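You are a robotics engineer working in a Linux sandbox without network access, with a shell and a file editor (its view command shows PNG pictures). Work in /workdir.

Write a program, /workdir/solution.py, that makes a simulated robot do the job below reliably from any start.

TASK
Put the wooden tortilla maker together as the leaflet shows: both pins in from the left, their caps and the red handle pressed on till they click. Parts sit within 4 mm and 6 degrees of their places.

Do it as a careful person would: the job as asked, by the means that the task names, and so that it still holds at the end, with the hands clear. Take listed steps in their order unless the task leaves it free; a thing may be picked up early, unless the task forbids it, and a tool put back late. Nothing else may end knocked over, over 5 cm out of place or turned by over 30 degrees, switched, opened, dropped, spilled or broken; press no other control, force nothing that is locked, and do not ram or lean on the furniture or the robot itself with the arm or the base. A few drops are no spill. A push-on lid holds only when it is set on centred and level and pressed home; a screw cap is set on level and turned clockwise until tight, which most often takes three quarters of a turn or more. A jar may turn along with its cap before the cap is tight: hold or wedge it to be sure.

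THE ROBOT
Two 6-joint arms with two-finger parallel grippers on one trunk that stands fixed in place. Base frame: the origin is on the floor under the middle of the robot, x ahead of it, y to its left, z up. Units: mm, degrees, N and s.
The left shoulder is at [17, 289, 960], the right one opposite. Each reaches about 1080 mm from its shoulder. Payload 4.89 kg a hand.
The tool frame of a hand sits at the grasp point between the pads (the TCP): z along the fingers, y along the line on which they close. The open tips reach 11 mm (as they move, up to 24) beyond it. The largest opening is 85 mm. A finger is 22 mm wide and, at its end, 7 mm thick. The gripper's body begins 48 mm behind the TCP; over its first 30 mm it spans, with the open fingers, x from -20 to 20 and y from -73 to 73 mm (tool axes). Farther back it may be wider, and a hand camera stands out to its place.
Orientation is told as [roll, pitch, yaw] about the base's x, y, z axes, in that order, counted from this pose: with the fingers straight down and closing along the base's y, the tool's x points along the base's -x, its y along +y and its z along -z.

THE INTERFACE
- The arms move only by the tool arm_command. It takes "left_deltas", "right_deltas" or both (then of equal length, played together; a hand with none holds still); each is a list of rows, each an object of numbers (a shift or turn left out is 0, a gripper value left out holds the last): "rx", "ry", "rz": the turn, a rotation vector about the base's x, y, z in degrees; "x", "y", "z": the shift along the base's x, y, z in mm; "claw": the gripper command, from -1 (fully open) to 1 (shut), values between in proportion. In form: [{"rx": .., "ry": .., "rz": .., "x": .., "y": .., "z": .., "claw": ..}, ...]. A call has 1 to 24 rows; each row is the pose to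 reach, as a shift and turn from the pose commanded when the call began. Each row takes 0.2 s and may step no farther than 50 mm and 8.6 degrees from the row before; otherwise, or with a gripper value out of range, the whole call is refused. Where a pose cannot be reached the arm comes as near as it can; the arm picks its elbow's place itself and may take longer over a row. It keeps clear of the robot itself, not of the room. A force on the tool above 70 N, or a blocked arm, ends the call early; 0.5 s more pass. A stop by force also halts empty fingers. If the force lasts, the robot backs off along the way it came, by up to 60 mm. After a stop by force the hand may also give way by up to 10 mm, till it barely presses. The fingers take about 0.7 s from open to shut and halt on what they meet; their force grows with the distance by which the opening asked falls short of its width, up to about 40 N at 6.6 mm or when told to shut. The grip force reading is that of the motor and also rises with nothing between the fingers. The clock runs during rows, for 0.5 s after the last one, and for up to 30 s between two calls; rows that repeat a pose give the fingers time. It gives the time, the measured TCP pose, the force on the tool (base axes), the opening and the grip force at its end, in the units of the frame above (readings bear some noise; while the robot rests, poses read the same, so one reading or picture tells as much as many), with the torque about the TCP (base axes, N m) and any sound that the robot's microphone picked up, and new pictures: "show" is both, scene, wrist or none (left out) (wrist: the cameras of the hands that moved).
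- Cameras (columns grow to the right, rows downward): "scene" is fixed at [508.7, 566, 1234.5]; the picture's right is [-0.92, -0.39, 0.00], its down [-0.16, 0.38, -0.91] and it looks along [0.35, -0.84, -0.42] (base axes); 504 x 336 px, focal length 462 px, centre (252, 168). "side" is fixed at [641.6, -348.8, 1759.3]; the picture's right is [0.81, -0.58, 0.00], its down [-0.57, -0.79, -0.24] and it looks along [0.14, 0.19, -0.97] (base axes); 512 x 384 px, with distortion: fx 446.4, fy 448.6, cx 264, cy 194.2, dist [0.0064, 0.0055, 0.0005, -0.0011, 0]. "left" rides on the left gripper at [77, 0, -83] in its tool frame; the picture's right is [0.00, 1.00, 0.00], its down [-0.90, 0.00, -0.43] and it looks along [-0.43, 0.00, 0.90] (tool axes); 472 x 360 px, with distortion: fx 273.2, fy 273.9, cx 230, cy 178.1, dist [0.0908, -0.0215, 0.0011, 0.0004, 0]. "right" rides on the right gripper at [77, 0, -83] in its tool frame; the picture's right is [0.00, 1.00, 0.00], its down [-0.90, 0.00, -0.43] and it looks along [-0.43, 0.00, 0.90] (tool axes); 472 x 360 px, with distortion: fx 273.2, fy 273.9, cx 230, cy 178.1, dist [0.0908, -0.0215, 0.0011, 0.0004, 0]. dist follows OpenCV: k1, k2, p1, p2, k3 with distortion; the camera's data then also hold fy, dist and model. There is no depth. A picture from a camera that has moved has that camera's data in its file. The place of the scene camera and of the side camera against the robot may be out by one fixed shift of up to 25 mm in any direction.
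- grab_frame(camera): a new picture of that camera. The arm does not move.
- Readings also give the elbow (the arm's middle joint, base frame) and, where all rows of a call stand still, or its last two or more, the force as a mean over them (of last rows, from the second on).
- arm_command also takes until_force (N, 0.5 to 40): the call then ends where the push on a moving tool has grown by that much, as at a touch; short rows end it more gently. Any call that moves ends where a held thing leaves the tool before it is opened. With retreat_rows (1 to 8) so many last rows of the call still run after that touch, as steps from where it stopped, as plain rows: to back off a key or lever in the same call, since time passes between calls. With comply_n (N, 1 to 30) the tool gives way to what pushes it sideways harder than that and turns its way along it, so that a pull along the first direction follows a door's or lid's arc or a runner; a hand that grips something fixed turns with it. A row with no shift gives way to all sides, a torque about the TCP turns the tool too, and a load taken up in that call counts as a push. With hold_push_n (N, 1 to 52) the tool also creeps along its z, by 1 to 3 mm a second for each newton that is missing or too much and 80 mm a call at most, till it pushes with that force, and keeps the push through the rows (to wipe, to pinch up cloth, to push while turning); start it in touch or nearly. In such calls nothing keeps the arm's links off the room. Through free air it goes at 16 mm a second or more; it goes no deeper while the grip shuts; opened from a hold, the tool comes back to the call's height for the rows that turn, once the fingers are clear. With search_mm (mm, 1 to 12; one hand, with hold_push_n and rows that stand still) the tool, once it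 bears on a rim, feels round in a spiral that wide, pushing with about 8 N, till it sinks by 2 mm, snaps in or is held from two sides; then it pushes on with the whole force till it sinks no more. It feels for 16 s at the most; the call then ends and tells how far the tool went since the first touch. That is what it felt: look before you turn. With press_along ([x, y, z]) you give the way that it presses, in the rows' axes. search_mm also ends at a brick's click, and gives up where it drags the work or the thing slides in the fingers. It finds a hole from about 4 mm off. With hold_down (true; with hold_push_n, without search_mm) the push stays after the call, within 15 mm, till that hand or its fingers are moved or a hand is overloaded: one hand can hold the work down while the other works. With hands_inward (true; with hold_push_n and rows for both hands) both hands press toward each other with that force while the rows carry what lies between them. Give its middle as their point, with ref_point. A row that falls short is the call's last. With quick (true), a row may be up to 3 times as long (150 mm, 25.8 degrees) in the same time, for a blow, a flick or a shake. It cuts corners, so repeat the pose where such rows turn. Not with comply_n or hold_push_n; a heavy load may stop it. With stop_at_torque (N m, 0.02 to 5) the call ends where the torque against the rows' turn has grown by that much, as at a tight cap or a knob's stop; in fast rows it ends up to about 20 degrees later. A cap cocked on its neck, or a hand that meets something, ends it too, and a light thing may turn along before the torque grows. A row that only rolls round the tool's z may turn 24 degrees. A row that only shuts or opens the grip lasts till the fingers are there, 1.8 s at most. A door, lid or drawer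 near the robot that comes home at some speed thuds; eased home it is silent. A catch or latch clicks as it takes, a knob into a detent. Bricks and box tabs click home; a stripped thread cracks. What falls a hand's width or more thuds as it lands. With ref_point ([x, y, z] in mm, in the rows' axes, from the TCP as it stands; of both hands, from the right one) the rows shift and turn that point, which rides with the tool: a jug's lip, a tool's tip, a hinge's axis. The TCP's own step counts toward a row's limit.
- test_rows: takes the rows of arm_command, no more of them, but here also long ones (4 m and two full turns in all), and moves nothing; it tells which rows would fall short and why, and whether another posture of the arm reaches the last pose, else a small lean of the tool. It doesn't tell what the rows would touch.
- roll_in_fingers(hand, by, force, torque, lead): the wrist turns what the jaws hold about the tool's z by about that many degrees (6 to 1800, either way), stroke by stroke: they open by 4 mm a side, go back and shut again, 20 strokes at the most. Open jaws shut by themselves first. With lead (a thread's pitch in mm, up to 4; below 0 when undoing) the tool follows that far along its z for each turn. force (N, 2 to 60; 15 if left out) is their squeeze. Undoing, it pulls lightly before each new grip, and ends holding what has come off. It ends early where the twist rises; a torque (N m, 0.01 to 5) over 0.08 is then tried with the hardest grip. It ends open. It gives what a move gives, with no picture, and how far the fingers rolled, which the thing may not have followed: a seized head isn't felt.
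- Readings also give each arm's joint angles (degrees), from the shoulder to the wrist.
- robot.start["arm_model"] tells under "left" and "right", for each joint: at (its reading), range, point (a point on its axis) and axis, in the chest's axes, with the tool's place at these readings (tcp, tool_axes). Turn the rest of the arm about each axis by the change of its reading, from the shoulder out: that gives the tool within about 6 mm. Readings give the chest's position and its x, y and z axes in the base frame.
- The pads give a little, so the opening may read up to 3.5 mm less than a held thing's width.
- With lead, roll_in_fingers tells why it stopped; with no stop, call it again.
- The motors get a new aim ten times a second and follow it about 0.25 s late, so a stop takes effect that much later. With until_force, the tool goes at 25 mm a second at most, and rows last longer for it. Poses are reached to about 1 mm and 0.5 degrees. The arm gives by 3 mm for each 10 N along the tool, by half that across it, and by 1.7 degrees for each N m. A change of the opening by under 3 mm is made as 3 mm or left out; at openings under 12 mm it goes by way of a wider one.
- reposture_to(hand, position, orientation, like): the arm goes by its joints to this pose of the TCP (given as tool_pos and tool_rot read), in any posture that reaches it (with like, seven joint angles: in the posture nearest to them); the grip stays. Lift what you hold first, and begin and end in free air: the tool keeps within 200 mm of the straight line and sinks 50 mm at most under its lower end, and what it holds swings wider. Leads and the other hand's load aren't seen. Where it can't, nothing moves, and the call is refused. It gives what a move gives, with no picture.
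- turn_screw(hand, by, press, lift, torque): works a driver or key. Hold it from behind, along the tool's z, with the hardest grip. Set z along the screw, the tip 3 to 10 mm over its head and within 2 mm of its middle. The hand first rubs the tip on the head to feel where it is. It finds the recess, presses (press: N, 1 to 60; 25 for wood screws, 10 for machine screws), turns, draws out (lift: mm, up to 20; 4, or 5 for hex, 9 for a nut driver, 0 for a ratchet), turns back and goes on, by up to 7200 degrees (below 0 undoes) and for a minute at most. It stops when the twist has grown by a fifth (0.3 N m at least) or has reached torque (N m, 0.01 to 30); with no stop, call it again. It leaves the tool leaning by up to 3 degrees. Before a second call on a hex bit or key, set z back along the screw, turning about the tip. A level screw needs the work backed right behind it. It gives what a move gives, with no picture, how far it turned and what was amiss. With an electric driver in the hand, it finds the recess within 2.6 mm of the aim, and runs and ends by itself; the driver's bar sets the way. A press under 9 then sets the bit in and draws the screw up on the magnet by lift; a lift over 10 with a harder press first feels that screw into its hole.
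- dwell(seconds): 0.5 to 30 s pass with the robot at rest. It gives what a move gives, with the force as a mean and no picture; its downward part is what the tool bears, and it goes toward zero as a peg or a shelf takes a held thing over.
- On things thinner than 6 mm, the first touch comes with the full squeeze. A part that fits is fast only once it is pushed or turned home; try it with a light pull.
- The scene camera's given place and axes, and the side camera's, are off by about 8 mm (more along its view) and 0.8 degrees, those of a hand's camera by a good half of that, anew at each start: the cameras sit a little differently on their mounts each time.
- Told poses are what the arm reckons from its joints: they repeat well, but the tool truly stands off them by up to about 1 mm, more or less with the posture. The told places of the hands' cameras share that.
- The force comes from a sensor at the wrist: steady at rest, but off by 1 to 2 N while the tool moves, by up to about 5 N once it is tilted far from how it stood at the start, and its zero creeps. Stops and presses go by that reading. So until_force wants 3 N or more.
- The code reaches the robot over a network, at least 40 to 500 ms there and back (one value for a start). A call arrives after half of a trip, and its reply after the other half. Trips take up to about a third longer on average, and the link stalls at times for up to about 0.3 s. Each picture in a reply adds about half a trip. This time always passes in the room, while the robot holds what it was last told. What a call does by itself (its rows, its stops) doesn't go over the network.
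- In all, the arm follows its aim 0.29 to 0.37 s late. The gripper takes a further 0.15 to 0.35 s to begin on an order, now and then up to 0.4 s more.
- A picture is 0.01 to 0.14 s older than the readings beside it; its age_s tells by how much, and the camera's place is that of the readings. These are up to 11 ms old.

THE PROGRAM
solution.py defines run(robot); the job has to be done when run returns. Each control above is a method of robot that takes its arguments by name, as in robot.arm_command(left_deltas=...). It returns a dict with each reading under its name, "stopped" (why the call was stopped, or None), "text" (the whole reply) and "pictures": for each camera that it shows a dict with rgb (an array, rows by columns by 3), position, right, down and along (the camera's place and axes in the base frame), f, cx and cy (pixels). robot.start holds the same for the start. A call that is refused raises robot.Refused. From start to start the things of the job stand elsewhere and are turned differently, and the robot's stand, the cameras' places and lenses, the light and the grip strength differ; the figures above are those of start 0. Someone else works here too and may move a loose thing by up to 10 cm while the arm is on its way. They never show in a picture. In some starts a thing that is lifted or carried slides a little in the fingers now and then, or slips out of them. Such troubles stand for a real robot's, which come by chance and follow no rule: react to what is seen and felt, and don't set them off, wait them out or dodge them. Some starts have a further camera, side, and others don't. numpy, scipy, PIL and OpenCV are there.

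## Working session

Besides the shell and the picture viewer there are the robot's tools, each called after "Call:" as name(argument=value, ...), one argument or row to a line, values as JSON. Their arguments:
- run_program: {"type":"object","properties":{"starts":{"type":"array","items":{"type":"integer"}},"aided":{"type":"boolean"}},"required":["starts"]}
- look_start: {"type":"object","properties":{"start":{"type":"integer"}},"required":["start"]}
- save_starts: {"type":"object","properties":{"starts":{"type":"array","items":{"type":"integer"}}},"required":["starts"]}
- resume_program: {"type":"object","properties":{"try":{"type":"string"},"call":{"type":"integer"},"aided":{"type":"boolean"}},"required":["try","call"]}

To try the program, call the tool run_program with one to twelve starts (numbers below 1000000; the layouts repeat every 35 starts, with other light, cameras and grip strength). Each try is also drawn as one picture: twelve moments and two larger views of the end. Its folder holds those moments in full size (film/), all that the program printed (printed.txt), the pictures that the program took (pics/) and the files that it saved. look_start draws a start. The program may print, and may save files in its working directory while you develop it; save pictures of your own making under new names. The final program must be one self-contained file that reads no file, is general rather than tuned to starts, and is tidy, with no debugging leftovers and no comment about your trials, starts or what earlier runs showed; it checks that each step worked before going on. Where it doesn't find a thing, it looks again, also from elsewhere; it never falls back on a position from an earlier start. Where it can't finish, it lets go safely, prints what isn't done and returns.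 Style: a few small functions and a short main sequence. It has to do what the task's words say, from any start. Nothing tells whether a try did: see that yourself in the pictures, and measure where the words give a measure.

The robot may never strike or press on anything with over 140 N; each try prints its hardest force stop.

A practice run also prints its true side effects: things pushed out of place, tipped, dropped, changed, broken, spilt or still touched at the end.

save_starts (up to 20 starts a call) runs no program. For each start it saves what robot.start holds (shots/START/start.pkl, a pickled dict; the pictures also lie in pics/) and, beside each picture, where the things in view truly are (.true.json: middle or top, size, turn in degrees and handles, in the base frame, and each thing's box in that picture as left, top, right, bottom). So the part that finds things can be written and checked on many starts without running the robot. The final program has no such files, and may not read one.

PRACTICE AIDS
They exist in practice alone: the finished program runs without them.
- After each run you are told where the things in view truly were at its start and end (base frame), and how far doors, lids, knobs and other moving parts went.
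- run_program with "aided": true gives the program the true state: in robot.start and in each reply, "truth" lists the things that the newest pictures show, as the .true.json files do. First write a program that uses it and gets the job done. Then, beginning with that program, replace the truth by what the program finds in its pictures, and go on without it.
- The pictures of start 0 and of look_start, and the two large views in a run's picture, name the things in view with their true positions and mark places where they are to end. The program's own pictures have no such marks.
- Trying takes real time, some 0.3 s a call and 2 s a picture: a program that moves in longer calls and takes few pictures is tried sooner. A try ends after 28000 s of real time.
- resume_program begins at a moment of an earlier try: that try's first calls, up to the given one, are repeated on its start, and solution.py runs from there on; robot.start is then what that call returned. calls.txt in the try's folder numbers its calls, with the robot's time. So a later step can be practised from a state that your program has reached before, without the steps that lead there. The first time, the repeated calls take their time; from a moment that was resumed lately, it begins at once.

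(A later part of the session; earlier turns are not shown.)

```bash
cd /workdir && cat src/80_steps.py src/90_main.py src/95_debug.py
```

```text
# ---------------------------------------------------------------- handling

HELD = np.array([1.0, 0.2, 0.6, 0.4, 0.8, 0.4])
SLID = np.array([8.0, 0.3, 6.0, 0.6, 10.0, 0.6])
PLAY = np.array([1.0, 3.0, 0, 0, 0, 2.0])
ASTRAY = np.array([4.0, 4.0, 4.0, 4.0, 4.0, 4.0])


def apart(part, A, B):
    return norm(apply(A, part.shape.corners) - apply(B, part.shape.corners)).max()


def locate_base(job, views):
    """Makes sure that the bottom board is still about where it was, and refines its pose."""
    base, bodies = job.scene.base, job.scene.bodies
    was = base.T  #DBG
    align(views, base, FLAT * [6, 6, 0, 0, 0, 3], bodies)
    fit(views, {base: FLAT}, bodies)
    log("  base", delta(was, base.T), np.array([match([v], base, bodies) for v in views]))  #DBG
    if match(views, base, bodies) < 0.33:
        snap(job, views, "lost")  #DBG
        raise Trouble("the bottom board is no longer where it was")


def locate(job, views, part, usual, unusual):
    """Refines the pose of a held or mounted part, which may be farther off than usual; returns how well it matches."""
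    base, bodies, before, found = job.scene.base, job.scene.bodies, part.T, []
    for spread, reaches, doubt in ((usual, (3, 2, 2), 0), (unusual, (8, 5, 3, 2, 2) if part.kind in PIN_LENGTH else (3, 2, 2), 0.08)):
        part.T = before
        if doubt:
            align(views, part, spread, bodies)
        fit(views, {part: spread, base: FLAT}, bodies, reaches)
        found.append((match(views, part, bodies) - doubt, part.T))
    quality, part.T = max(found, key=lambda f: f[0])
    log("  locate", part.kind, *[f"{q:.2f} " + (delta(pose(z=16), T @ inverse(before) @ pose(z=16)) if part.hand else delta(before, T)) for q, T in found])  #DBG
    snap(job, views, part.kind.replace(" ", ""))  #DBG
    return quality


def grasp(job, part, plan):
    """Checks from just above that the part is still in its place, and grips it; returns its pose in the hand."""
    arm, before = plan.arm, part.world()
    log("plan", part.kind, plan.arm.side, delta(pose(), plan.grip.T @ DOWN), plan.opening, *[turn_between(pose(), T).round() for T in (plan.taken, plan.put)])  #DBG
    job.travel(arm, arm.within_reach(before @ plan.taken @ plan.grip.T @ pose(0.25 * part.shape.radius * (not part.on), 0, -HOVER)))
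    if arm.width < 60:
        arm.open_to(85)
    views = job.look(arm)
    if part.on:
        locate_base(job, views)
    quality = locate(job, views, part, PLAY, ASTRAY) if part.on else settle(views, part, job.scene.bodies, 5)
    log("hover", part.kind, round(quality, 2), delta(before, part.world()))  #DBG
    snap(job, views, "hover")  #DBG
    if quality < 0.25 or apart(part, before, part.world()) > 10:
        raise Trouble(f"the {part.kind} is no longer where it was")
    T = part.world() @ plan.taken @ plan.grip.T
    arm.open_to(plan.opening)
    if not (arm.move(T @ pose(z=-28), step=20) and arm.move(T, step=4, until_force=6)):
        raise Trouble(f"the fingers met something at the {part.kind}")
    arm.open_to(0)
    log("gripped", arm.width, arm.force, job.readings[arm.side + "_grip_force"], delta(T, arm.T))  #DBG
    if not -4 < arm.width - plan.grip.width < 2.5:
        raise Trouble(f"the fingers missed the {part.kind}")
    return shifted(inverse(plan.grip.T), (inverse(arm.T) @ T)[:3, 3] * [1, 0, 1])


def take(job, part, plan):
    job.rest(job.other(plan.arm))
    held = grasp(job, part, plan)
    if not part.on:
        part.came_from = part.T
    part.T, part.hand, part.on = held, plan.arm.side, None


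def let_go(job, arm, on=None):
    """Opens the hand and draws it back; what it held now lies on the table or is mounted."""
    part = job.load(arm)
    if part:
        T = arm.T @ part.T
        part.hand, part.on, part.T = None, on, inverse(on.T) @ T if on else lying(part.kind, *T[:2, 3], heading(T))
    arm.open_to(min(85, arm.width + 10))
    arm.move(arm.aimed @ pose(z=-50), step=12)


def lead(job, arm, stops, force, step=2.0):
    """Leads the hand's load slowly through poses; returns how far it ends from the last."""
    tools = [arm.aimed] + [T @ inverse(job.load(arm).T) for T in stops]
    arm.follow([T for A, B in zip(tools, tools[1:]) for T in arm.line(A, B, step, 1.5) + [B]], until_force=force)
    log("lead", delta(stops[-1], arm.T @ job.load(arm).T), arm.force, arm.width)  #DBG
    return norm(arm.T[:3, 3] - tools[-1][:3, 3])


def put_down(job, arm, spot):
    job.travel(arm, shifted(spot, 30 * UP) @ inverse(job.load(arm).T))
    lead(job, arm, [shifted(spot, -2 * UP)], 4, 3)
    let_go(job, arm)


def present_grip(job, arm):
    return Grip(inverse(job.load(arm).T), arm.width, 0)


def free_hands(job):
    """Lays what a hand holds back where it came from, or on some other free spot."""
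    for arm in filter(job.load, job.arms):
        part = job.load(arm)
        home = [part.came_from] if job.scene.has_room(part, part.came_from, 4) else []
        for spot in itertools.chain(home, free_spots(job.scene, part, arm.T[:3, 3], heading(arm.T @ part.T) + np.array([0, 45, -45, 90]))):
            put = way_to_put(job.scene, arm, part, [shifted(spot, 30 * UP), spot], present_grip(job, arm))
            if put is not None:
                put_down(job, arm, spot @ put)
                break
        else:
            raise Trouble(f"there is no room to lay the {part.kind} down")


def fetch(job, part, host, stops, arms):
    """Brings a part over its stops on a host, in two grips if need be; returns the arm and the stops as the part will pass them."""
    scene, way = job.scene, [host.world() @ T for T in stops]
    way = [shifted(way[0], 40 * UP)] + way
    for _ in range(4):
        for arm in filter(job.load, arms):
            put = way_to_put(scene, arm, part, way, present_grip(job, arm), 0)
            if put is not None:
                job.travel(arm, way[0] @ put @ inverse(part.T))
                return arm, [T @ put for T in stops]
        free_hands(job)
        plan = plan_transfer(scene, holds(part, arms), part, part.world(), way)
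        if plan:
            take(job, part, plan)
        else:
            plan, spot = plan_stopover(scene, job.arms, arms, part, way)
            take(job, part, plan)
            put_down(job, plan.arm, spot @ plan.put)
    raise Trouble(f"there is no way to take the {part.kind} to its place")


def aim(job, arm, host, stops, sight):
    """Brings the hand's load to the first of its stops on a host, while the other hand's camera looks on."""
    part, base, other, goal = job.load(arm), job.scene.base, job.other(arm), stops[0]
    avoid = [host.world() @ T @ inverse(part.T) for T in stops]
    eyes = [arm, other] if job.watch(other, apply(host.world(), sight), 0, 70, 30, 110, avoid) else [arm]
    for _ in range(5):
        views = job.look(*eyes)
        locate_base(job, views)
        if host is not base:
            locate(job, views, host, PLAY, 2 * PLAY)
        if locate(job, views, part, HELD, SLID) < 0.2:
            raise Trouble(f"the {part.kind} has slipped in the fingers")
        miss = apart(part, arm.T @ part.T, host.world() @ goal)
        log("aim", delta(host.world() @ goal, arm.T @ part.T))  #DBG
        if lead(job, arm, [host.world() @ goal], 5, 5) > 4:
            raise Trouble(f"the {part.kind} met something")
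        if miss < 3:
            return eyes
    raise Trouble(f"the {part.kind} does not come to rest")


def enter(job, arm, host, stops, force):
    """Leads the hand's load through its stops on a host; where it catches, it is tried again a little to each side."""
    stops = [host.world() @ T for T in stops]
    way = unit(stops[-1][:3, 3] - stops[-2][:3, 3])
    u = stops[-1][:3, 1]
    v = np.cross(way, u)
    for offset in (0 * u, u, -u, v, -v):
        way_in = [shifted(T, 1.8 * offset) for T in stops]
        if lead(job, arm, way_in, force) < 3.5:
            return
        lead(job, arm, way_in[-2:-1], force)
    raise Trouble(f"the {job.load(arm).kind} does not go into its place")


def check_seat(job, part, seat, eyes):
    """Looks whether a part that was just let go of sits at its seat on the bottom board."""
    views = job.look(*eyes)
    locate_base(job, views)
    part.T = seat
    quality = locate(job, views, part, PLAY, ASTRAY)
    log("CHECK", part.kind, round(quality, 2), delta(seat, part.T))  #DBG
    if quality < 0.25:
        part.T, part.on = None, None
    if not part.on or apart(part, seat, part.T) > 5 or abs(part.T - seat)[0, 3] > 1.6:
        raise Trouble(f"the {part.kind} does not sit right")


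def bring_within_reach(job, pin):
    """Slides the bottom board by its fork to where both hands can work on a pin."""
    scene, base = job.scene, job.scene.base
    if suits(scene, job.arms, base.T, pin, 15):
        return
    free_hands(job)
    places = itertools.product(range(int(scene.edge) + 180, 960, 20), range(-320, 40, 20), (0, -15, 15))
    for place in sorted(places, key=lambda p: norm(p[:2] - base.T[:2, 3]) + 4 * abs(p[2])):
        goal = lying(base.kind, *place)
        found = scene.has_room(base, goal, 12) and suits(scene, job.arms, goal, pin, 45) and plan_drag(scene, job.arms, goal)
        if found:
            plan, path = found
            log("drag", place)  #DBG
            job.rest(job.other(plan.arm))
            held = grasp(job, base, plan)
            plan.arm.follow([T @ inverse(held) for T in path], until_force=25)
            log("dragged", delta(goal, plan.arm.T @ held), plan.arm.force, plan.arm.width)  #DBG
            T = plan.arm.T @ held
            base.T = lying(base.kind, *T[:2, 3], heading(T))
            let_go(job, plan.arm)
            locate_base(job, job.look(plan.arm))
            if apart(base, base.T, goal) > 15:
                raise Trouble("the bottom board did not slide all the way")
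            return
    raise Trouble("there is no room to work on the bottom board")


def stand_by(job, arm, contact, width, travel=25):
    """Puts the fingers just before a contact on the bottom board; returns where on the hand that contact will be."""
    other, contacts = job.other(arm), [job.scene.base.T @ contact @ pose(x) for x in (-6, travel)]
    for tool in ways_to_push(job.scene, arm, contacts, width, 0):
        if all(hands_apart(arm, T @ tool, width, other, other.T, other.width, 12) for T in contacts):
            job.travel(arm, contacts[0] @ tool @ pose(z=-45))
            arm.open_to(width)
            if not arm.move(contacts[0] @ tool, step=5, until_force=6):
                raise Trouble(f"the {arm.side} hand met something")
            return inverse(tool)
    raise Trouble(f"the {arm.side} hand cannot get at the work")


def hold_against(job, arm, contact, width):
    """Lays the fingers against the work, so that it cannot slide away from the other hand."""
    finger = stand_by(job, arm, contact, width)
    if arm.move(shifted(arm.aimed, 14 * (arm.T @ finger)[:3, 0]), step=1.5, until_force=3):
        raise Trouble(f"the {arm.side} hand found nothing to hold against")
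    log("touch", delta(job.scene.base.T @ contact, arm.T @ finger))  #DBG
    return finger


def step_back(arm, finger):
    arm.move(shifted(arm.aimed, -5 * (arm.T @ finger)[:3, 0]), step=3)
    arm.move(arm.aimed @ pose(z=-50), step=12)


def close_in(job, push):
    """Moves the right hand by a shift and the left one against it."""
    shares = np.r_[np.linspace(0, 1, 2 + int(norm(push) / 2))[1:], 1, 1]
    right, left = ([dict(zip("xyz", map(float, sign * share * push))) for share in shares] for sign in (1, -1))
    job.right.command(right, left_deltas=left)
    job.right.aimed, job.left.aimed = shifted(job.right.aimed, push), shifted(job.left.aimed, -push)


def press_till_click(job, part, left_finger, right_finger):
    """Both hands press toward each other, ever harder, till a part clicks home."""
    way, idle, total = (job.right.T @ right_finger)[:3, 0], job.right.force, 0
    while not job.heard_click() and total < 36 and (idle - job.right.force) @ way < 54:
        close_in(job, 2.5 * way)
        total += 2.5
    log("  press", total, job.right.force, job.left.force, job.heard_click())  #DBG
    close_in(job, -total * way)
    step_back(job.left, left_finger)
    step_back(job.right, right_finger)
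    part.clicked = job.heard_click()
    if not part.clicked:
        raise Trouble(f"the {part.kind} does not click")


def find_mouth(job, part):
    """Looks into both ends of a cap or the handle to tell which one is open."""
    arm, bodies, views = max(job.arms, key=lambda a: -norm(a.base - part.T[:3, 3])), job.scene.bodies, []
    job.rest(job.other(arm))
    for turn in (0, 180):
        if job.watch(arm, part.T[:3, 3], heading(part.T) + turn, 30, 20, 55):
            views += job.look(arm)
    options = []
    for T in [part.T @ pose(yaw=turn) for turn in (0, 180)]:
        part.T = T
        quality = settle(views, part, bodies, 4)
        options.append((match(views, part, bodies, rims_only=True), quality, part.T))
    _, quality, part.T = max(options, key=lambda option: option[0])
    log("mouth", part.kind, *[f"{a:.2f}/{b:.2f}/{heading(T):.0f}" for a, b, T in options])  #DBG
    snap(job, views, "mouth")  #DBG
    if quality < 0.25:
        raise Trouble(f"the {part.kind} is no longer where it was")


def seek_base(job, arm):
    """Looks for the bottom board around where it was; returns by how much it has moved."""
    base, before, views = job.scene.base, job.scene.base.T, []
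    for turn in (-35, 35):
        if job.watch(arm, before[:3, 3] + 100 * UP, np.degrees(arm.bearing(before @ DOWN)) + turn, 30, 20, 120):
            views += job.look(arm)
    if not views or find(base, views, TopView(views, before[:2, 3] - 300, before[:2, 3] + 300), job.scene.bodies) < FOUND:
        base.T = before
    log("seek", delta(before, base.T))  #DBG
    snap(job, views, "seek")  #DBG
    return apart(base, before, base.T)


def recover(job):
    """After trouble: takes the hands off the work and finds out where things are now."""
    job.left.command([{"x": 0.0}] * 4)
    for arm in job.arms:
        part = job.load(arm)
        if part and arm.width < 3:
            part.hand, part.T = None, None
        if not job.load(arm) and arm.T[2, 3] < TABLE + 130:
            let_go(job, arm)
    for arm in filter(job.load, job.arms):
        moved = seek_base(job, job.other(arm))
        job.rest(job.other(arm))
        if moved > 6:
            return
    free_hands(job)
    job.survey()


# ---------------------------------------------------------------- the steps of the leaflet

def corner_first(corner, rim_height, start, to_stop):
    """The way down into a tight slot: one corner dips in and finds its side, the other follows, and the part slides to the slot's stop."""
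    tipped = pose(*corner, roll=-190 / corner[1]) @ inverse(pose(*corner))
    above, below = rim_height + 4, rim_height - 3
    return [pose(start, 0, above + 2), pose(0, 3, above) @ tipped, pose(0, 3, below) @ tipped, pose(0, -2, below) @ tipped,
            pose(0, -2.3, below), pose(0, -1.5, below - 3), pose(-to_stop, 0, below - 6), pose(-to_stop, 0, 1), pose(0.7 * to_stop, 0, -0.5)]


WAYS_DOWN = {"top board": corner_first((0, -30, 0), 24.9, -12, -2.2), "lever": corner_first((0, -12, -11.6), 27.6, 0, 2.5)}


def lay_in(job, part):
    seat, base = SEATS[part.kind], job.scene.base
    arm, stops = fetch(job, part, base, [seat @ T for T in WAYS_DOWN[part.kind]], job.arms)
    eyes = aim(job, arm, base, stops, seat[:3, 3] + 15 * UP)
    if lead(job, arm, [base.T @ T for T in stops], 15) > 4.5:
        raise Trouble(f"the {part.kind} does not go into its place")
    let_go(job, arm, base)
    check_seat(job, part, seat, eyes)


def set_block(job, block, top):
    seat, base = SEATS["block"], job.scene.base
    arm, stops = fetch(job, block, top, [shifted(seat, 22 * UP), seat], job.arms)
    eyes = aim(job, arm, top, stops, seat[:3, 3] + 15 * UP)
    goal = top.world() @ stops[-1]
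    if lead(job, arm, [goal], 6) > 2.5:
        arm.command([{"x": 0.0}] * 2, hold_push_n=10, search_mm=4, press_along=[0, 0, -1])
        arm.trim(1)
        log("search", delta(goal, arm.T @ block.T), arm.force)  #DBG
    if apart(block, goal, arm.T @ block.T) > 6:
        raise Trouble("the block does not go onto its dowels")
    let_go(job, arm, base)
    check_seat(job, block, top.T @ stops[-1], eyes)


def insert_pin(job, pin):
    seat, length, left, right, base = SEATS[pin.kind], PIN_LENGTH[pin.kind], job.left, job.right, job.scene.base
    bring_within_reach(job, pin)
    if not pin.on:
        _, stops = fetch(job, pin, base, [seat @ pose(-length - 20), seat @ pose(42 - length)], [left])
        aim(job, left, base, stops, seat[:3, 3])
    backing = hold_against(job, right, far_side_of(seat), 14)
    if not pin.on:
        enter(job, left, base, stops, 20)
        let_go(job, left, base)
    out = -(inverse(seat) @ pin.T)[0, 3]
    finger = stand_by(job, left, shifted(seat @ pose(-out - HEAD - 4), -UP), 0, out + 10)
    way = (base.T @ seat)[:3, 0]
    for force in (10, 20, 30):
        left.move(shifted(left.aimed, (out + 14) * way), step=3, until_force=force)
        out = (right.T @ backing - left.T @ finger)[:3, 3] @ way - 2 * seat[1, 3] - HEAD
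        log("out", round(out, 1), left.force, right.force)  #DBG
        pin.T = seat @ pose(-max(out, 0))
        if out < 2:
            break
    step_back(left, finger)
    step_back(right, backing)
    if abs(out) > 3:
        raise Trouble(f"the {pin.kind} does not go all the way in")


def cap_pin(job, pin):
    seat, left, right, base = far_side_of(SEATS[pin.kind]) @ pose(-9), job.left, job.right, job.scene.base
    bring_within_reach(job, pin)
    caps = [part for part in job.scene.parts if part.kind == "cap" and not part.clicked]
    cap = job.load(right) or min(caps, key=lambda part: norm((part.world() - base.T @ seat)[:3, 3]))
    if not cap.on:
        if not cap.hand:
            find_mouth(job, cap)
        _, stops = fetch(job, cap, base, [seat @ pose(-18), seat], [right])
        aim(job, right, base, stops, seat[:3, 3])
    backing = hold_against(job, left, pin.T @ pose(-HEAD), 0)
    if not cap.on:
        job.sounds.clear()
        enter(job, right, base, stops, 15)
        let_go(job, right, base)
    finger = hold_against(job, right, seat @ pose(-9.5), 0)
    press_till_click(job, cap, backing, finger)


def fit_handle(job, handle, lever):
    seat, left, right, base = SEATS["handle"], job.left, job.right, job.scene.base
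    if not handle.on:
        if not handle.hand:
            find_mouth(job, handle)
        _, stops = fetch(job, handle, lever, [seat @ pose(-33), seat], [right])
        aim(job, right, lever, stops, (-200, 0, 0))
        job.sounds.clear()
        enter(job, right, lever, stops, 8)
        let_go(job, right, base)
    job.rest(left)
    backing = hold_against(job, right, SEATS["top board"] @ pose(133, 0, 28, yaw=180), 42)
    finger = hold_against(job, left, lever.T @ seat @ pose(-34), 0)
    press_till_click(job, handle, finger, backing)


def attempt(job, step, *parts):
    for tries in range(6):
        try:
            if tries:
                recover(job)
            return step(job, *parts)
        except (Trouble, job.robot.Refused) as trouble:
            log("TROUBLE", trouble, STATE["calls"])  #DBG
            checkpoint(job, f"t{STATE['calls']}")  #DBG
            reason = trouble
    raise Trouble(reason)


def run(robot):
    job = STATE["job"] = Job(robot)
    job.survey()
    steps(job, 0)


def steps(job, first, last=99):
    base, top, lever, handle, block, _, _, long_pin, short_pin = job.scene.parts
    todo = [(lay_in, top), (insert_pin, long_pin), (cap_pin, long_pin), (set_block, block, top), (bring_within_reach, short_pin),
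            (lay_in, lever), (insert_pin, short_pin), (cap_pin, short_pin), (fit_handle, handle, lever)]
    try:
        for i, (step, *parts) in list(enumerate(todo))[first:last]:
            checkpoint(job, str(i))
            attempt(job, step, *parts)
        job.rest(*job.arms)
        print("DONE")
    except Trouble as trouble:
        print("FAILED", i, trouble)


import pickle, time, os  #DBG
np.set_printoptions(precision=2, suppress=True, linewidth=200)  #DBG
STATE = {"n": 0, "job": None}  #DBG
def log(*a):  #DBG
    print(f"[{STATE['job'].readings['time_s']:.0f}]", *a, file=open("log.txt", "a"))  #DBG
    if a[0] == "TROUBLE": print(f"[{STATE['job'].readings['time_s']:.0f}]", *a[1:])  #DBG
def vlog(*a): pass  #DBG
def truth_error(p): return "" if p.T is None else (p.T[:2, 3].round(), round(heading(p.T)))  #DBG
def delta(A, B): M = inverse(A) @ B; return "(" + " ".join(f"{v:.1f}" for v in M[:3, 3]) + " | " + " ".join(f"{v:.1f}" for v in turn_between(np.eye(4), M)) + ")"  #DBG
def sounds(job): return [l for l in job.readings["text"].split("\n") if not l.startswith(("left_", "right_", "time_s", "chest", "left joints", "right joints", "truth"))]  #DBG
def keep_views(job, views): pass  #DBG
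def part_state(job): return [(p.kind, p.T, p.hand, (p.on is not None) + p.clicked) for p in job.scene.parts]  #DBG
def snap(job, views, label):  #DBG
    STATE["n"] += 1  #DBG
    pickle.dump(([(v.picture, v.side, v.mount, v.tools, {a.side: max(a.width, 0) for a in job.arms}, v.error) for v in views], part_state(job), job.readings.get("truth")), open(f"s{STATE['n']:03d}_{label}.pkl", "wb"))  #DBG
def checkpoint(job, label):  #DBG
    log("CHECKPOINT", label, STATE.get("calls"))  #DBG
    pickle.dump((part_state(job), job.mounts, [(b.kind, b.T, [vars(p) for p in b.shape.prisms]) for b in job.scene.fixtures], job.robot.start.get("arm_model")), open(f"cp_{label}.pkl", "wb"))  #DBG
def restore(robot, path, calls=0):  #DBG
    STATE["calls"] = calls  #DBG
    parts, mounts, fixtures, model = pickle.load(open(path, "rb"))  #DBG
    robot.start["arm_model"] = model  #DBG
    job = STATE["job"] = Job(robot); job.mounts = mounts  #DBG
    for p, (k, T, h, on) in zip(job.scene.parts, parts): p.T, p.hand, p.on, p.clicked = T, h, job.scene.base if on else None, on == 2 or (on is True and k == 'cap')  #DBG
    for k, T, ps in fixtures:  #DBG
        prisms = [Prism.__new__(Prism) for _ in ps]  #DBG
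        for p, v in zip(prisms, ps): vars(p).update(v)  #DBG
        job.scene.fixtures.append(Body(k, T, shape=Shape(prisms, spacing=15)))  #DBG
    job.scene.edge = job.scene.fixtures[0].T[0, 3]  #DBG
    return job  #DBG
def note(arm, rows, options, reply):  #DBG
    STATE["calls"] = STATE.get("calls", 0) + 1  #DBG
    extra = sounds(STATE["job"])  #DBG
    if extra or reply["stopped"]: log("  !", arm.side, [e.replace("the force on the tool changed by as much as was asked; the commanded pose now lies on the row's line, as far along as the tool got", "UF") for e in extra])  #DBG
```

```bash
cd /workdir; cat build.sh res.sh lg.sh mk.sh; cat mock.py; ls runs | tail -20
```

```text
#!/bin/bash
# ./build.sh [main file] : debug build;  ./build.sh final : stripped build
cd /workdir
if [ "$1" = final ]; then cat src/[1-8]*.py src/90_main.py | grep -v '#DBG$' > solution.py
else cat src/[1-8]*.py ${1:-src/90_main.py} src/95_debug.py > solution.py; fi
python3 -c "import ast;ast.parse(open('/workdir/solution.py').read())" && wc -l solution.py
#!/bin/bash
# res.sh run checkpoint calls first [last]
cd /workdir
( sed '/^def run(robot)/,/^$/d' src/90_main.py; printf '\n\ndef run(robot):\n    steps(restore(robot, "/workdir/runs/%s/cp_%s.pkl", %s), %s, %s)\n' $1 $2 $3 $4 ${5:-99} ) > tmp/m1.py
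./build.sh tmp/m1.py
#!/bin/bash
# lg.sh RUN : digest of logs
cd /workdir
for f in runs/$1_start*/log.txt; do echo "== $(dirname $f)"; grep -E "${2:-TROUBLE|left the tool|out of reach|thud|search|CHECK|press }" $f | cut -c1-${3:-150}; done
cd /workdir; (timeout 560 python3 mock.py $(seq 0 2 34) > tmp/o1.txt 2>&1 & timeout 560 python3 mock.py $(seq 1 2 34) > tmp/o2.txt 2>&1; wait); cat tmp/o1.txt tmp/o2.txt | grep -v DONE | sed 's/, /,/g' | cut -c1-230
# kinematic dry run of the whole program on the true layouts: mock.py [-v] layouts...
exec(open('/workdir/dev.py').read())
exec(open('/workdir/src/90_main.py').read())
import traceback
V='-v' in sys.argv; L=[]
STATE={'calls':0}
def log(*a):
    if V: print(*a)
    if a[0] in('TROUBLE','drag'): L.append(' '.join(map(str,a[:2])))
    if a[0]=='plan': L.append(a[1][:2]+a[2][0].upper())
def snap(*a):pass
def checkpoint(*a):pass
def note(*a):pass
class R:
    Refused=KeyError
    def __init__(s,n):
        s.start=pickle.load(open(f'shots/{n}/start.pkl','rb'));s.r={k:v for k,v in s.start.items() if k!='pictures'};s.t=0
    def arm_command(s,**o):
        job=STATE['job'];s.r['stopped']=None;s.r['heard']='snap' if 'left_deltas' in o and 'right_deltas' in o and 'show' not in o else None
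        for a in job.arms:
            rows=o.get(a.side+'_deltas')
            if not rows: continue
            s.t+=len(rows)*.2+.9;prev=np.zeros(6);T0=a.T
            for w in rows:
                v=np.array([w.get(k,0) for k in('x','y','z','rx','ry','rz')])
                assert norm(v[:3]-prev[:3])<50 and norm(turn_between(twist(prev),twist(v)))<8.6,'step';prev=v
                T=pose(*(T0[:3,3]+v[:3]))@twist(np.r_[0,0,0,v[3:]])@shifted(T0,-T0[:3,3])
                if a.slack(T)<-12 or a.slack(T)==-1: L.append(f'REACH{a.slack(T):.0f}:'+'/'.join(f.name for f in traceback.extract_stack()[-6:-3]))
            if o.get('until_force')==3: T=shifted(T0,v[:3]*6/14);s.r['stopped']='uf'
            if o.get('until_force')==10 and rows[-1] is w and len(rows)<=24:
                f=sys._getframe(4).f_locals;d=(job.right.T@f['backing']-T@f['finger'])[:3,3]@f['way']-2*f['seat'][1,3]-HEAD
                if d<0: T=shifted(T,d*f['way']);s.r['stopped']='uf'
            s.r[a.side+'_tool_pos']=list(T[:3,3]);s.r[a.side+'_tool_rot']=list(Rotation.from_matrix((T@DOWN)[:3,:3]).as_euler('xyz',degrees=True))
            if 'claw' in w:
                f=sys._getframe(3);s.r[a.side+'_gripper_width']=f.f_locals['plan'].grip.width if w['claw']==1 and f.f_code.co_name=='grasp' else (1-w['claw'])*42.5
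        return dict(s.r)
Job.look=lambda s,*a:[]
def survey_(s): s.overview()
Job.survey=survey_
_v=Job.vantage
def vant(s,arm,*a,**k):
    T=_v(s,arm,*a,**k)
    if T is None: L.append('NOVIEW')
    return T
Job.vantage=vant
settle=locate=match=lambda *a,**k:1
locate_base=lambda *a:None
seek_base=lambda *a:0
def things(n):
    out={}
    for f in glob.glob(f'shots/{n}/pics/*.true.json'):
        for t in json.load(open(f))['things']: out[t['name'],tuple(t['centre'])]=t
    return list(out.values())
def setup(n):
    job=STATE['job']=Job(R(n));S=job.scene;th=things(n);B=true_bodies(th)
    for p in S.parts:
        b=next(b for b in B if b.kind==p.kind);B.remove(b);p.T=lying(p.kind,*b.T[:2,3],heading(b.T))
    S.edge=600 if min(p.T[0,3] for p in S.parts)<680 else 650
    for t in th:
        if 'tape' in t['name']: a,b,_=np.array(t['size'])/2+5;S.fixtures.append(Body('clutter',pose(*t['centre'][:2],740,yaw=t['yaw']),shape=Shape([box(-a,a,-b,b,0,65)],spacing=10)))
        if 'leaflet' in t['name']: S.fixtures.append(Body('leaflet',pose(*t['centre'][:2],740,yaw=t['yaw']+90)@pose(-100),shape=Shape([Prism(1,-245,245,[(-10,0),(130,290),(300,290),(300,0)])],spacing=15)))
    kinds=[b.kind for b in S.fixtures];P=np.concatenate([apply(p.T,p.shape.corners) for p in S.parts])
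    if 'clutter' not in kinds: S.fixtures.append(Body('clutter',pose(z=740),shape=Shape([box(S.edge+50,1100,max(100,P[:,1].max()+30),300,0,65)],spacing=10)))
    if 'leaflet' not in kinds: S.fixtures.append(Body('leaflet',pose(P[P[:,1]>-420,0].max()+30,-170,740),shape=Shape([Prism(1,-245,245,[(-10,0),(130,290),(300,290),(300,0)])],spacing=15)))
    return job
if __name__=='__main__':
  for n in [int(a) for a in sys.argv[1:] if a!='-v']:
    job=setup(n);L.clear();t0=time.time()
    import signal
    def boom(*a): raise TimeoutError('/'.join(f.name for f in traceback.extract_stack()[3:8]))
    signal.signal(signal.SIGALRM,boom);signal.alarm(40)
    try: steps(job,0)
    except TimeoutError as e: L.append(f'TIMEOUT {e}')
    signal.alarm(0)
    print(n,len(job.scene.fixtures),f'{time.time()-t0:.0f}s {job.robot.t:.0f}',*[k for k,_ in itertools.groupby(L)],flush=True)
016_start0
017_start0
018_start0
019_start0
020_start0
021_start36
021_start44
021_start49
021_start50
022_start44
023_start44
024_start36
025_start36
025_start37
025_start41
025_start42
025_start44
025_start53
025_start55
025_start61
```

```bash
cd /workdir && ./lg.sh 025 "TROUBLE|left the tool|out of reach|thud|search|drag|seek" 130; cat dev.py | head -60; cat tr.py sn.py
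```

```text
== runs/025_start36
[351] drag (830, -140, 0)
[378] dragged (0.6 -2.4 -0.1 | -0.2 -0.2 1.4) [ 3.6 -1.5  1.1] 63.8
== runs/025_start37
[64] TROUBLE the fingers met something at the top board 23
[110] TROUBLE there is no way to take the top board to its place 45
[161] TROUBLE there is no way to take the top board to its place 64
[212] TROUBLE there is no way to take the top board to its place 83
[264] TROUBLE there is no way to take the top board to its place 102
[316] TROUBLE there is no way to take the top board to its place 121
== runs/025_start41
[341] search (-0.5 0.4 0.4 | -0.0 -0.0 -0.1) [-1.19 -0.43  5.75]
[346] drag (830, -140, 0)
[374] dragged (-0.2 -2.1 -0.1 | -0.1 -0.0 1.3) [-0.9 -1.7 -1.7] 64.5
[427] TROUBLE the lever does not sit right 162
[530] TROUBLE the lever does not sit right 201
[633] TROUBLE the lever does not sit right 240
[737] TROUBLE the lever does not sit right 279
[839] TROUBLE the lever does not sit right 318
[942] TROUBLE the lever does not sit right 357
== runs/025_start42
[315] search (-0.7 0.4 0.2 | 0.3 -0.2 -0.1) [-1.04 -0.8   5.32]
[320] drag (832, -140, 0)
[339] dragged (0.0 -1.9 0.0 | -0.1 0.2 1.2) [-1.3 -0.1 -0.6] 64.5
[389] TROUBLE the lever does not sit right 169
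[482] TROUBLE the lever does not sit right 208
[573] TROUBLE the lever does not sit right 247
[666] TROUBLE the lever does not sit right 286
[763] TROUBLE the lever does not sit right 327
[857] TROUBLE the lever does not sit right 366
== runs/025_start44
[70] TROUBLE the fingers met something at the top board 24
[400] search (-0.1 -0.0 -0.0 | 0.6 0.1 0.1) [-1.22 -1.37  5.57]
[405] drag (800, -200, 0)
[433] dragged (1.7 -2.9 -0.8 | -0.1 -0.2 0.5) [ 2.5 -1.5  3. ] 64.0
[498] TROUBLE the short pin is no longer where it was 188
== runs/025_start53
[332] drag (830, -140, 0)
[357] dragged (0.3 1.5 -0.1 | -0.1 0.0 -0.8) [1.  0.9 1.2] 64.0
== runs/025_start55
[68]   ! right ['stopped in row 6 (right hand): the held thing left the tool; the commanded pose is now the measured one']
[68] TROUBLE the right arm was stopped on its way 26
[130] TROUBLE the fingers met something at the top board 51
[194] TROUBLE the fingers met something at the top board 78
[259] TROUBLE the fingers met something at the top board 105
[322] TROUBLE the fingers met something at the top board 132
[384] TROUBLE the fingers met something at the top board 159
== runs/025_start61
[113] drag (912, -200, -15)
[138]   ! right ['stopped in row 24 (right hand): the held thing left the tool; the commanded pose is now the measured one']
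[138] dragged (1.6 -3.4 5.8 | -0.1 0.4 -65.1) [-0.4  0.4 -0.8] 27.6
[143] TROUBLE the bottom board is no longer where it was 57
[183] drag (872, -180, 0)
[217]   ! right ['stopped in row 20 (right hand): the held thing left the tool; the commanded pose is now the measured one']
[217] dragged (0.8 -3.6 3.2 | -0.1 -0.0 -60.9) [ 0.3  0.8 -1.1] 29.2
[222] TROUBLE the bottom board is no longer where it was 89
[262] drag (892, -140, 0)
[294] dragged (-0.1 1.3 -0.9 | -0.3 0.1 -1.0) [0.4 2.8 0.8] 70.4
[298] TROUBLE the bottom board is no longer where it was 121
[335] drag (892, -140, 0)
[363] dragged (-0.7 2.0 -1.6 | -0.4 0.4 -1.1) [-0.9  3.4  0.5] 66.7
[367] TROUBLE the bottom board did not slide all the way 152
[404] drag (892, -140, 0)
[430] dragged (-0.4 1.7 -1.5 | -0.3 0.0 -0.9) [0.6 2.7 1. ] 65.1
[435] TROUBLE the bottom board did not slide all the way 183
[534]   ! left ['stopped in row 4 (left hand): the held thing left the tool; the commanded pose is now the measured one']
[585] TROUBLE the long pin does not go into its place 235
import glob,pickle,sys,time,json
for _f in sorted(glob.glob('/workdir/src/[1-8]*.py')): exec(compile(open(_f).read(),_f,'exec'))
NAMES={'bottom board':'bottom board','top board':'top board','pressure block':'block','wooden lever':'lever','long pin':'long pin','short pin':'short pin','pin cap':'cap','lever handle':'handle'}
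def true_bodies(things):
    out=[]
    for t in things:
        k=NAMES.get(t['name'])
        if not k: continue
        x,y,z=t['centre'];w=t['yaw']
        if k=='bottom board':T=pose(x,y,740,yaw=w+90)
        elif k=='top board':T=pose(x,y,740,yaw=w+90)@pose(-82.5)
        elif k=='block':T=pose(x,y,740,yaw=w+90)
        elif k=='lever':T=pose(x,y,752,yaw=w+90)@pose(100)
        elif k=='long pin':T=pose(x,y,746.7,0,1.7,w+180)@pose(-79)
        elif k=='short pin':T=pose(x,y,747,0,3.8,w+180)@pose(-31)
        else:T=pose(x,y,z,yaw=w-90)
        out.append(Body(k,T))
    return out
def load_survey(d):
    M={'left':np.zeros(6),'right':np.zeros(6)};V=[]
    for s,p,r,t in pickle.load(open(d+'/survey.pkl','rb')):
        V.append(View(p,s,M[s],{a:pose(*r[a+'_tool_pos'],*r[a+'_tool_rot'])@DOWN for a in M},{a:r[a+'_gripper_width'] for a in M}))
    n=int(d.split('start')[1])
    return V,true_bodies(json.load(open(f'/workdir/shots/{n%35}/pics/000_scene.true.json'))['things'])
def overlay(v,bodies,sc=2,others=None):
    o=cv2.resize(v.picture['rgb'],None,fx=sc,fy=sc,interpolation=cv2.INTER_CUBIC)
    for b in bodies:
        e=Edges(v,b,bodies if others is None else others)
        for p in v.project(apply(v.place_of(b),b.shape.points[e.index])):
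            cv2.circle(o,tuple(np.round((p+.5)*sc-.5).astype(int)),int(sc>2),(0,255,255),-1)
    return o
def tile(ims,cols,f='/workdir/tmp/a.png'):
    h=max(i.shape[0] for i in ims);w=max(i.shape[1] for i in ims);W=np.zeros((-(-len(ims)//cols)*h,cols*w,3),np.uint8)
    for k,i in enumerate(ims):
        if i.ndim==2:i=np.dstack([i]*3)
        W[k//cols*h:k//cols*h+i.shape[0],k%cols*w:k%cols*w+i.shape[1]]=np.clip(i,0,255)
    cv2.imwrite(f,W[...,::-1])
def log(*a):
    if VERB: print(*a)
VERB=False
def err(b,B):
    t=min((t for t in B if t.kind==b.kind),key=lambda t:norm(t.T[:3,3]-b.T[:3,3]))
    d=apply(b.T,b.shape.middle)-apply(t.T,t.shape.middle);a=wrap(heading(b.T)-heading(t.T))
    if b.kind in('block','cap','handle'):a=wrap(2*a)/2
    return f'{d[0]:.1f},{d[1]:.1f},{a:.0f}'
vlog=log
def truth_error(p):return ''
def survey(n):
    V,B=load_survey(f'/workdir/runs/007_start{n}')
    st=pickle.load(open(f'/workdir/shots/{n}/start.pkl','rb'))
    for v in V:
        s=v.side;C=inverse(pose(*st[s+'_tool_pos'],*st[s+'_tool_rot'])@DOWN)@View(st['pictures'][s],s,0,{},{}).told;v.tools[s]=v.told@inverse(C)
    return V,B
np.set_printoptions(precision=2, suppress=True, linewidth=200)
def delta(A, B): M = inverse(A) @ B; return "(" + " ".join(f"{v:.1f}" for v in M[:3, 3]) + " | " + " ".join(f"{v:.1f}" for v in turn_between(np.eye(4), M)) + ")"
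def load_snap(f):
    vs,ps,tr=pickle.load(open(f,'rb'));V=[]
    for p,s,m,t,w,e in vs:
        v=View(p,s,m,t,w);v.error=e;V.append(v)
    P=[Body(k,T,h) for k,T,h,on in ps]
# tr.py snaps... : estimate vs truth
exec(open('/workdir/dev.py').read())
for f in sys.argv[1:]:
    V,P,tr=load_snap(f);out=[]
    for b in P:
        if not (b.hand or b is P[0] or (b.on and b.kind.replace(' ','') in f)): continue
        T=b.world(V[0].tools);c=apply(T,b.shape.bounds.corners.mean(0))
        ts=[t for t in tr or [] if NAMES.get(t['name'])==b.kind]
        if ts:
            t=min(ts,key=lambda t:norm(c-t['centre']));out.append(f"{b.kind}{'*' if b.hand else ''} true {t['centre']} yaw {t['yaw']} tilt {t['tilt']} err {(c-t['centre']).round(1)} h {heading(T):.1f}")
    print(f.split('/')[-1][:-4],' | '.join(out))
# sn.py scale cols files... : overlays of snapshots -> tmp/a.png   (scale<0: no overlay)
exec(open('/workdir/dev.py').read())
sc=float(sys.argv[1]);ims=[]
for f in sys.argv[3:]:
    V,P,_=load_snap(f)
    ims+=[overlay(v,P if sc>0 else [],abs(sc)) for v in V]
tile(ims,int(sys.argv[2]))
```

```bash
cd /workdir && grep -hE "CHECK (lever|top)" runs/025_start*/log.txt runs/024*/log.txt | cut -c1-120; grep -B8 "CHECK lever" runs/025_start41/log.txt | head -24 | cut -c1-170; ls runs/025_start41 | grep lever | head -4; python3 tr.py $(ls runs/025_start41/s*lever.pkl | head -4) | cut -c1-260
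```

```text
[136] CHECK top board 0.7 (-0.1 0.9 0.0 | 0.0 0.0 -0.0)
[428] CHECK lever 0.71 (1.0 0.6 -0.0 | -3.4 0.0 0.4)
[107] CHECK top board 0.72 (-0.4 0.4 0.0 | 0.0 0.0 -0.1)
[427] CHECK lever 0.76 (1.7 -0.6 -0.7 | -4.0 0.1 0.1)
[530] CHECK lever 0.76 (1.8 -0.8 -0.8 | -3.9 0.1 -0.2)
[633] CHECK lever 0.76 (1.7 -0.7 -0.7 | -4.0 0.0 0.0)
[737] CHECK lever 0.76 (1.7 -0.8 -0.6 | -4.1 -0.0 0.0)
[839] CHECK lever 0.77 (1.8 -0.6 -0.7 | -4.4 0.0 -0.1)
[942] CHECK lever 0.76 (1.9 -0.8 -0.7 | -4.2 0.0 -0.0)
[117] CHECK top board 0.69 (-0.5 -0.1 0.0 | 0.0 0.0 -0.0)
[389] CHECK lever 0.74 (1.6 -0.3 -0.4 | -2.9 -0.1 -0.0)
[482] CHECK lever 0.74 (1.7 -0.7 -0.4 | -2.8 -0.2 -0.1)
[573] CHECK lever 0.73 (1.7 -0.3 -0.4 | -2.9 -0.1 -0.0)
[666] CHECK lever 0.71 (1.7 0.2 -0.5 | -2.9 -0.1 0.3)
[763] CHECK lever 0.73 (1.8 0.1 -0.6 | -2.7 -0.0 0.1)
[857] CHECK lever 0.72 (1.7 0.0 -0.5 | -2.8 -0.2 0.6)
[173] CHECK top board 0.75 (-0.3 0.4 0.0 | 0.0 0.0 -0.1)
[488] CHECK lever 0.7 (1.5 -0.2 -0.6 | -2.8 -0.0 0.2)
[131] CHECK top board 0.72 (-0.3 0.2 0.0 | 0.0 0.0 -0.2)
[403] CHECK lever 0.7 (1.4 -0.0 -0.1 | -4.1 -0.1 -0.0)
[113] CHECK top board 0.66 (-0.6 0.1 0.0 | 0.0 0.0 -0.0)
[122] CHECK top board 0.69 (-0.4 0.6 6.7 | 0.4 2.4 0.1)
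[218] CHECK top board 0.69 (-0.2 0.9 6.6 | 0.1 2.3 -0.1)
[315] CHECK top board 0.65 (1.5 1.3 -0.9 | -0.2 -0.0 -0.3)
[606] CHECK lever 0.71 (1.4 -0.5 -0.7 | -3.6 -0.1 -0.1)
[404] lead (0.5 -0.2 0.4 | -0.1 -0.2 -0.0) [ 0.4 -0.8 -0.5] 23.9
[405]   base (-0.2 -0.0 0.0 | 0.0 0.0 -0.0) [0.61 0.74]
[405]   locate lever 0.68 (0.4 -0.0 -0.0 | -0.0 0.4 -0.1) 0.60 (0.5 -0.0 -0.0 | -0.0 0.4 -0.2)
[405] aim (0.2 -0.1 -0.1 | -0.0 0.2 0.1)
[407] lead (0.2 -0.2 -0.1 | -0.0 0.2 0.0) [ 0.7 -0.6 -0.7] 23.9
[421] lead (-0.6 -0.3 0.5 | 0.1 0.1 -0.1) [-4.7 -1.6  0.9] 23.9
[427]   base (0.3 -0.0 0.0 | 0.0 0.0 0.0) [0.69 0.65]
[427]   locate lever 0.74 (1.1 0.2 0.0 | 0.0 0.0 0.1) 0.76 (1.7 -0.6 -0.7 | -4.0 0.1 0.1)
[427] CHECK lever 0.76 (1.7 -0.6 -0.7 | -4.0 0.1 0.1)
--
[507] lead (0.2 -0.3 -0.2 | 0.1 0.2 -0.1) [-0.4 -0.9 -0.5] 23.9
[508]   base (0.1 -0.2 0.0 | 0.0 0.0 -0.1) [0.6  0.73]
[508]   locate lever 0.68 (0.1 -0.1 -0.1 | -0.1 0.2 -0.1) 0.60 (0.1 -0.1 -0.2 | -0.2 0.3 -0.1)
[508] aim (-0.0 -0.1 -0.4 | 0.1 0.4 0.1)
[510] lead (-0.0 -0.2 -0.4 | 0.1 0.4 0.1) [-0.4 -1.1 -0.5] 23.9
[524] lead (-0.8 -0.3 0.4 | 0.1 0.0 -0.3) [-2.9 -2.6  0.2] 23.9
[530]   base (0.1 0.2 0.0 | 0.0 0.0 0.0) [0.68 0.65]
[530]   locate lever 0.73 (1.0 -0.0 0.0 | 0.0 0.0 -0.2) 0.76 (1.8 -0.8 -0.8 | -3.9 0.1 -0.2)
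[530] CHECK lever 0.76 (1.8 -0.8 -0.8 | -3.9 0.1 -0.2)
--
[611] lead (0.3 0.4 0.2 | -0.3 -0.2 0.1) [-0.1 -1.1 -0.2] 23.9
[612]   base (0.2 -0.0 0.0 | 0.0 0.0 -0.0) [0.61 0.74]
[612]   locate lever 0.69 (-0.1 0.0 -0.2 | 0.0 0.4 -0.1) 0.62 (-0.2 0.0 -0.3 | 0.0 0.4 -0.1)
[612] aim (0.2 0.4 -0.0 | -0.3 0.2 0.2)
s020_lever.pkl
s021_lever.pkl
s022_lever.pkl
s023_lever.pkl
s020_lever bottom board true [830.0, -144.0, 788.0] yaw -88.0 tilt 0 err [0.2 0.8 1.6] h 2.4 | lever* true [824.0, -144.0, 892.0] yaw -88.0 tilt 90 err [0.8 0.6 0.1] h 1.8
s021_lever bottom board true [830.0, -144.0, 788.0] yaw -88.0 tilt 0 err [-0.   0.9  1.6] h 2.4 | lever* true [824.0, -144.0, 853.0] yaw -87.0 tilt 90 err [0.9 0.4 0. ] h 2.5
s022_lever bottom board true [830.0, -144.0, 788.0] yaw -88.0 tilt 0 err [0.4 0.7 1.6] h 2.3 | lever true [825.0, -143.0, 819.0] yaw -88.0 tilt 90 err [ 1.8 -1.1 -0.4] h 2.4
s023_lever bottom board true [830.0, -144.0, 788.0] yaw -88.0 tilt 0 err [-0.   0.6  1.6] h 2.2 | lever true [825.0, -143.0, 819.0] yaw -88.0 tilt 90 err [ 1.5 -0.9 -0.4] h 2.4
```

```bash
cd /workdir && sed -n 60,80p dev.py; ls runs/025_start55 | head -40; grep -vE "lead|base" runs/025_start55/log.txt | sed -n 1,40p | cut -c1-150; ls runs/025_start55/pics | head -30 | tr '\n' ' '; cat runs/025_start55/pics/$(ls runs/025_start55/pics | grep json | sed -n 9p) | head -c 600
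```

```text
    P=[Body(k,T,h) for k,T,h,on in ps]
    for b,p in zip(P,ps): b.on=P[0] if p[3] else None
    return V,[p for p in P if p.T is not None],tr
calls.txt
cp_0.pkl
cp_t105.pkl
cp_t132.pkl
cp_t159.pkl
cp_t26.pkl
cp_t51.pkl
cp_t78.pkl
film
film.png
log.txt
pics
printed.txt
s001_hover.pkl
s002_hover.pkl
s003_hover.pkl
s004_hover.pkl
s005_hover.pkl
s006_hover.pkl
solution.py
[36] found bottom board 0.61 (array([ 829., -220.]), 8)
[36] found top board 0.51 (array([919.,  29.]), -160)
[36] found lever 0.63 (array([ 942., -373.]), 2)
[36] found handle 0.67 (array([ 708., -452.]), -78)
[36] found block 0.81 (array([654.,  62.]), -1)
[36] found cap 0.59 (array([ 662., -386.]), 100)
[36] found cap 0.58 (array([ 702., -389.]), 124)
[36] found long pin 0.62 (array([ 655., -129.]), -89)
[36] found short pin 0.51 (array([ 901., -442.]), -60)
[36] CHECKPOINT 0 18
[53] plan top board right (125.0 0.0 44.5 | 0.0 0.0 90.0) 38 [0. 0. 0.] [0. 0. 0.]
[60] hover top board 0.74 (0.7 -1.3 0.0 | 0.0 0.0 -0.0)
[67] gripped 17.9 [ 0.87 -0.34  0.67] 40.6 (-0.2 0.5 -0.4 | -0.1 -0.1 -0.0)
[68]   ! right ['stopped in row 6 (right hand): the held thing left the tool; the commanded pose is now the measured one']
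[68] TROUBLE the right arm was stopped on its way 26
[68] CHECKPOINT t26 26
[105] found bottom board 0.6 (array([ 829., -220.]), 8)
[105] found top board 0.28 (array([893.,  20.]), -160)
[105] found lever 0.61 (array([ 942., -373.]), 2)
[105] found handle 0.65 (array([ 708., -452.]), 102)
[105] found block 0.79 (array([654.,  62.]), -1)
[105] found cap 0.59 (array([ 662., -386.]), 101)
[105] found cap 0.55 (array([ 702., -389.]), 124)
[105] found long pin 0.6 (array([ 655., -129.]), -89)
[105] found short pin 0.51 (array([ 901., -442.]), -60)
[117] plan top board right (125.0 0.0 44.5 | 0.0 0.0 90.0) 38 [0. 0. 0.] [0. 0. 0.]
[125] hover top board 0.35 (0.7 -1.4 0.0 | 0.0 0.0 -0.1)
[130]   ! right ['stopped in row 7 (right hand): UF']
[130] TROUBLE the fingers met something at the top board 51
[130] CHECKPOINT t51 51
[171] found bottom board 0.6 (array([ 829., -220.]), 8)
[171] found top board 0.28 (array([893.,  20.]), -160)
[171] found lever 0.62 (array([ 942., -373.]), 2)
[171] found handle 0.66 (array([ 708., -452.]), 102)
[171] found block 0.8 (array([654.,  62.]), -1)
[171] found cap 0.6 (array([ 662., -386.]), 100)
[171] found cap 0.55 (array([ 702., -389.]), 123)
[171] found long pin 0.6 (array([ 655., -129.]), -89)
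[171] found short pin 0.51 (array([ 901., -442.]), -60)
[183] plan top board right (125.0 0.0 44.5 | 0.0 0.0 90.0) 38 [0. 0. 0.] [0. 0. 0.]
000_left.json 000_left.png 000_right.json 000_right.png 000_scene.json 000_scene.png 000_side.json 000_side.png 004_right.json 004_right.png 006_right.json 006_right.png 009_right.json 009_right.png 011_right.json 011_right.png 014_right.json 014_right.png 018_left.json 018_left.png 020_left.json 020_left.png 023_left.json 023_left.png 028_right.json 028_right.png 039_right.json 039_right.png 042_right.json 042_right.png {"position": [553.2, -527.7, 1094.2], "right": [0.3434, 0.9392, 0.0002], "down": [0.7437, -0.2722, 0.6105], "along": [0.5735, -0.2094, -0.792], "f": 273.2, "cx": 230.0, "cy": 178.1, "fy": 273.9, "dist": [0.0908, -0.0215, 0.0011, 0.0004, 0], "model": "radial", "age_s": 0.031}
```

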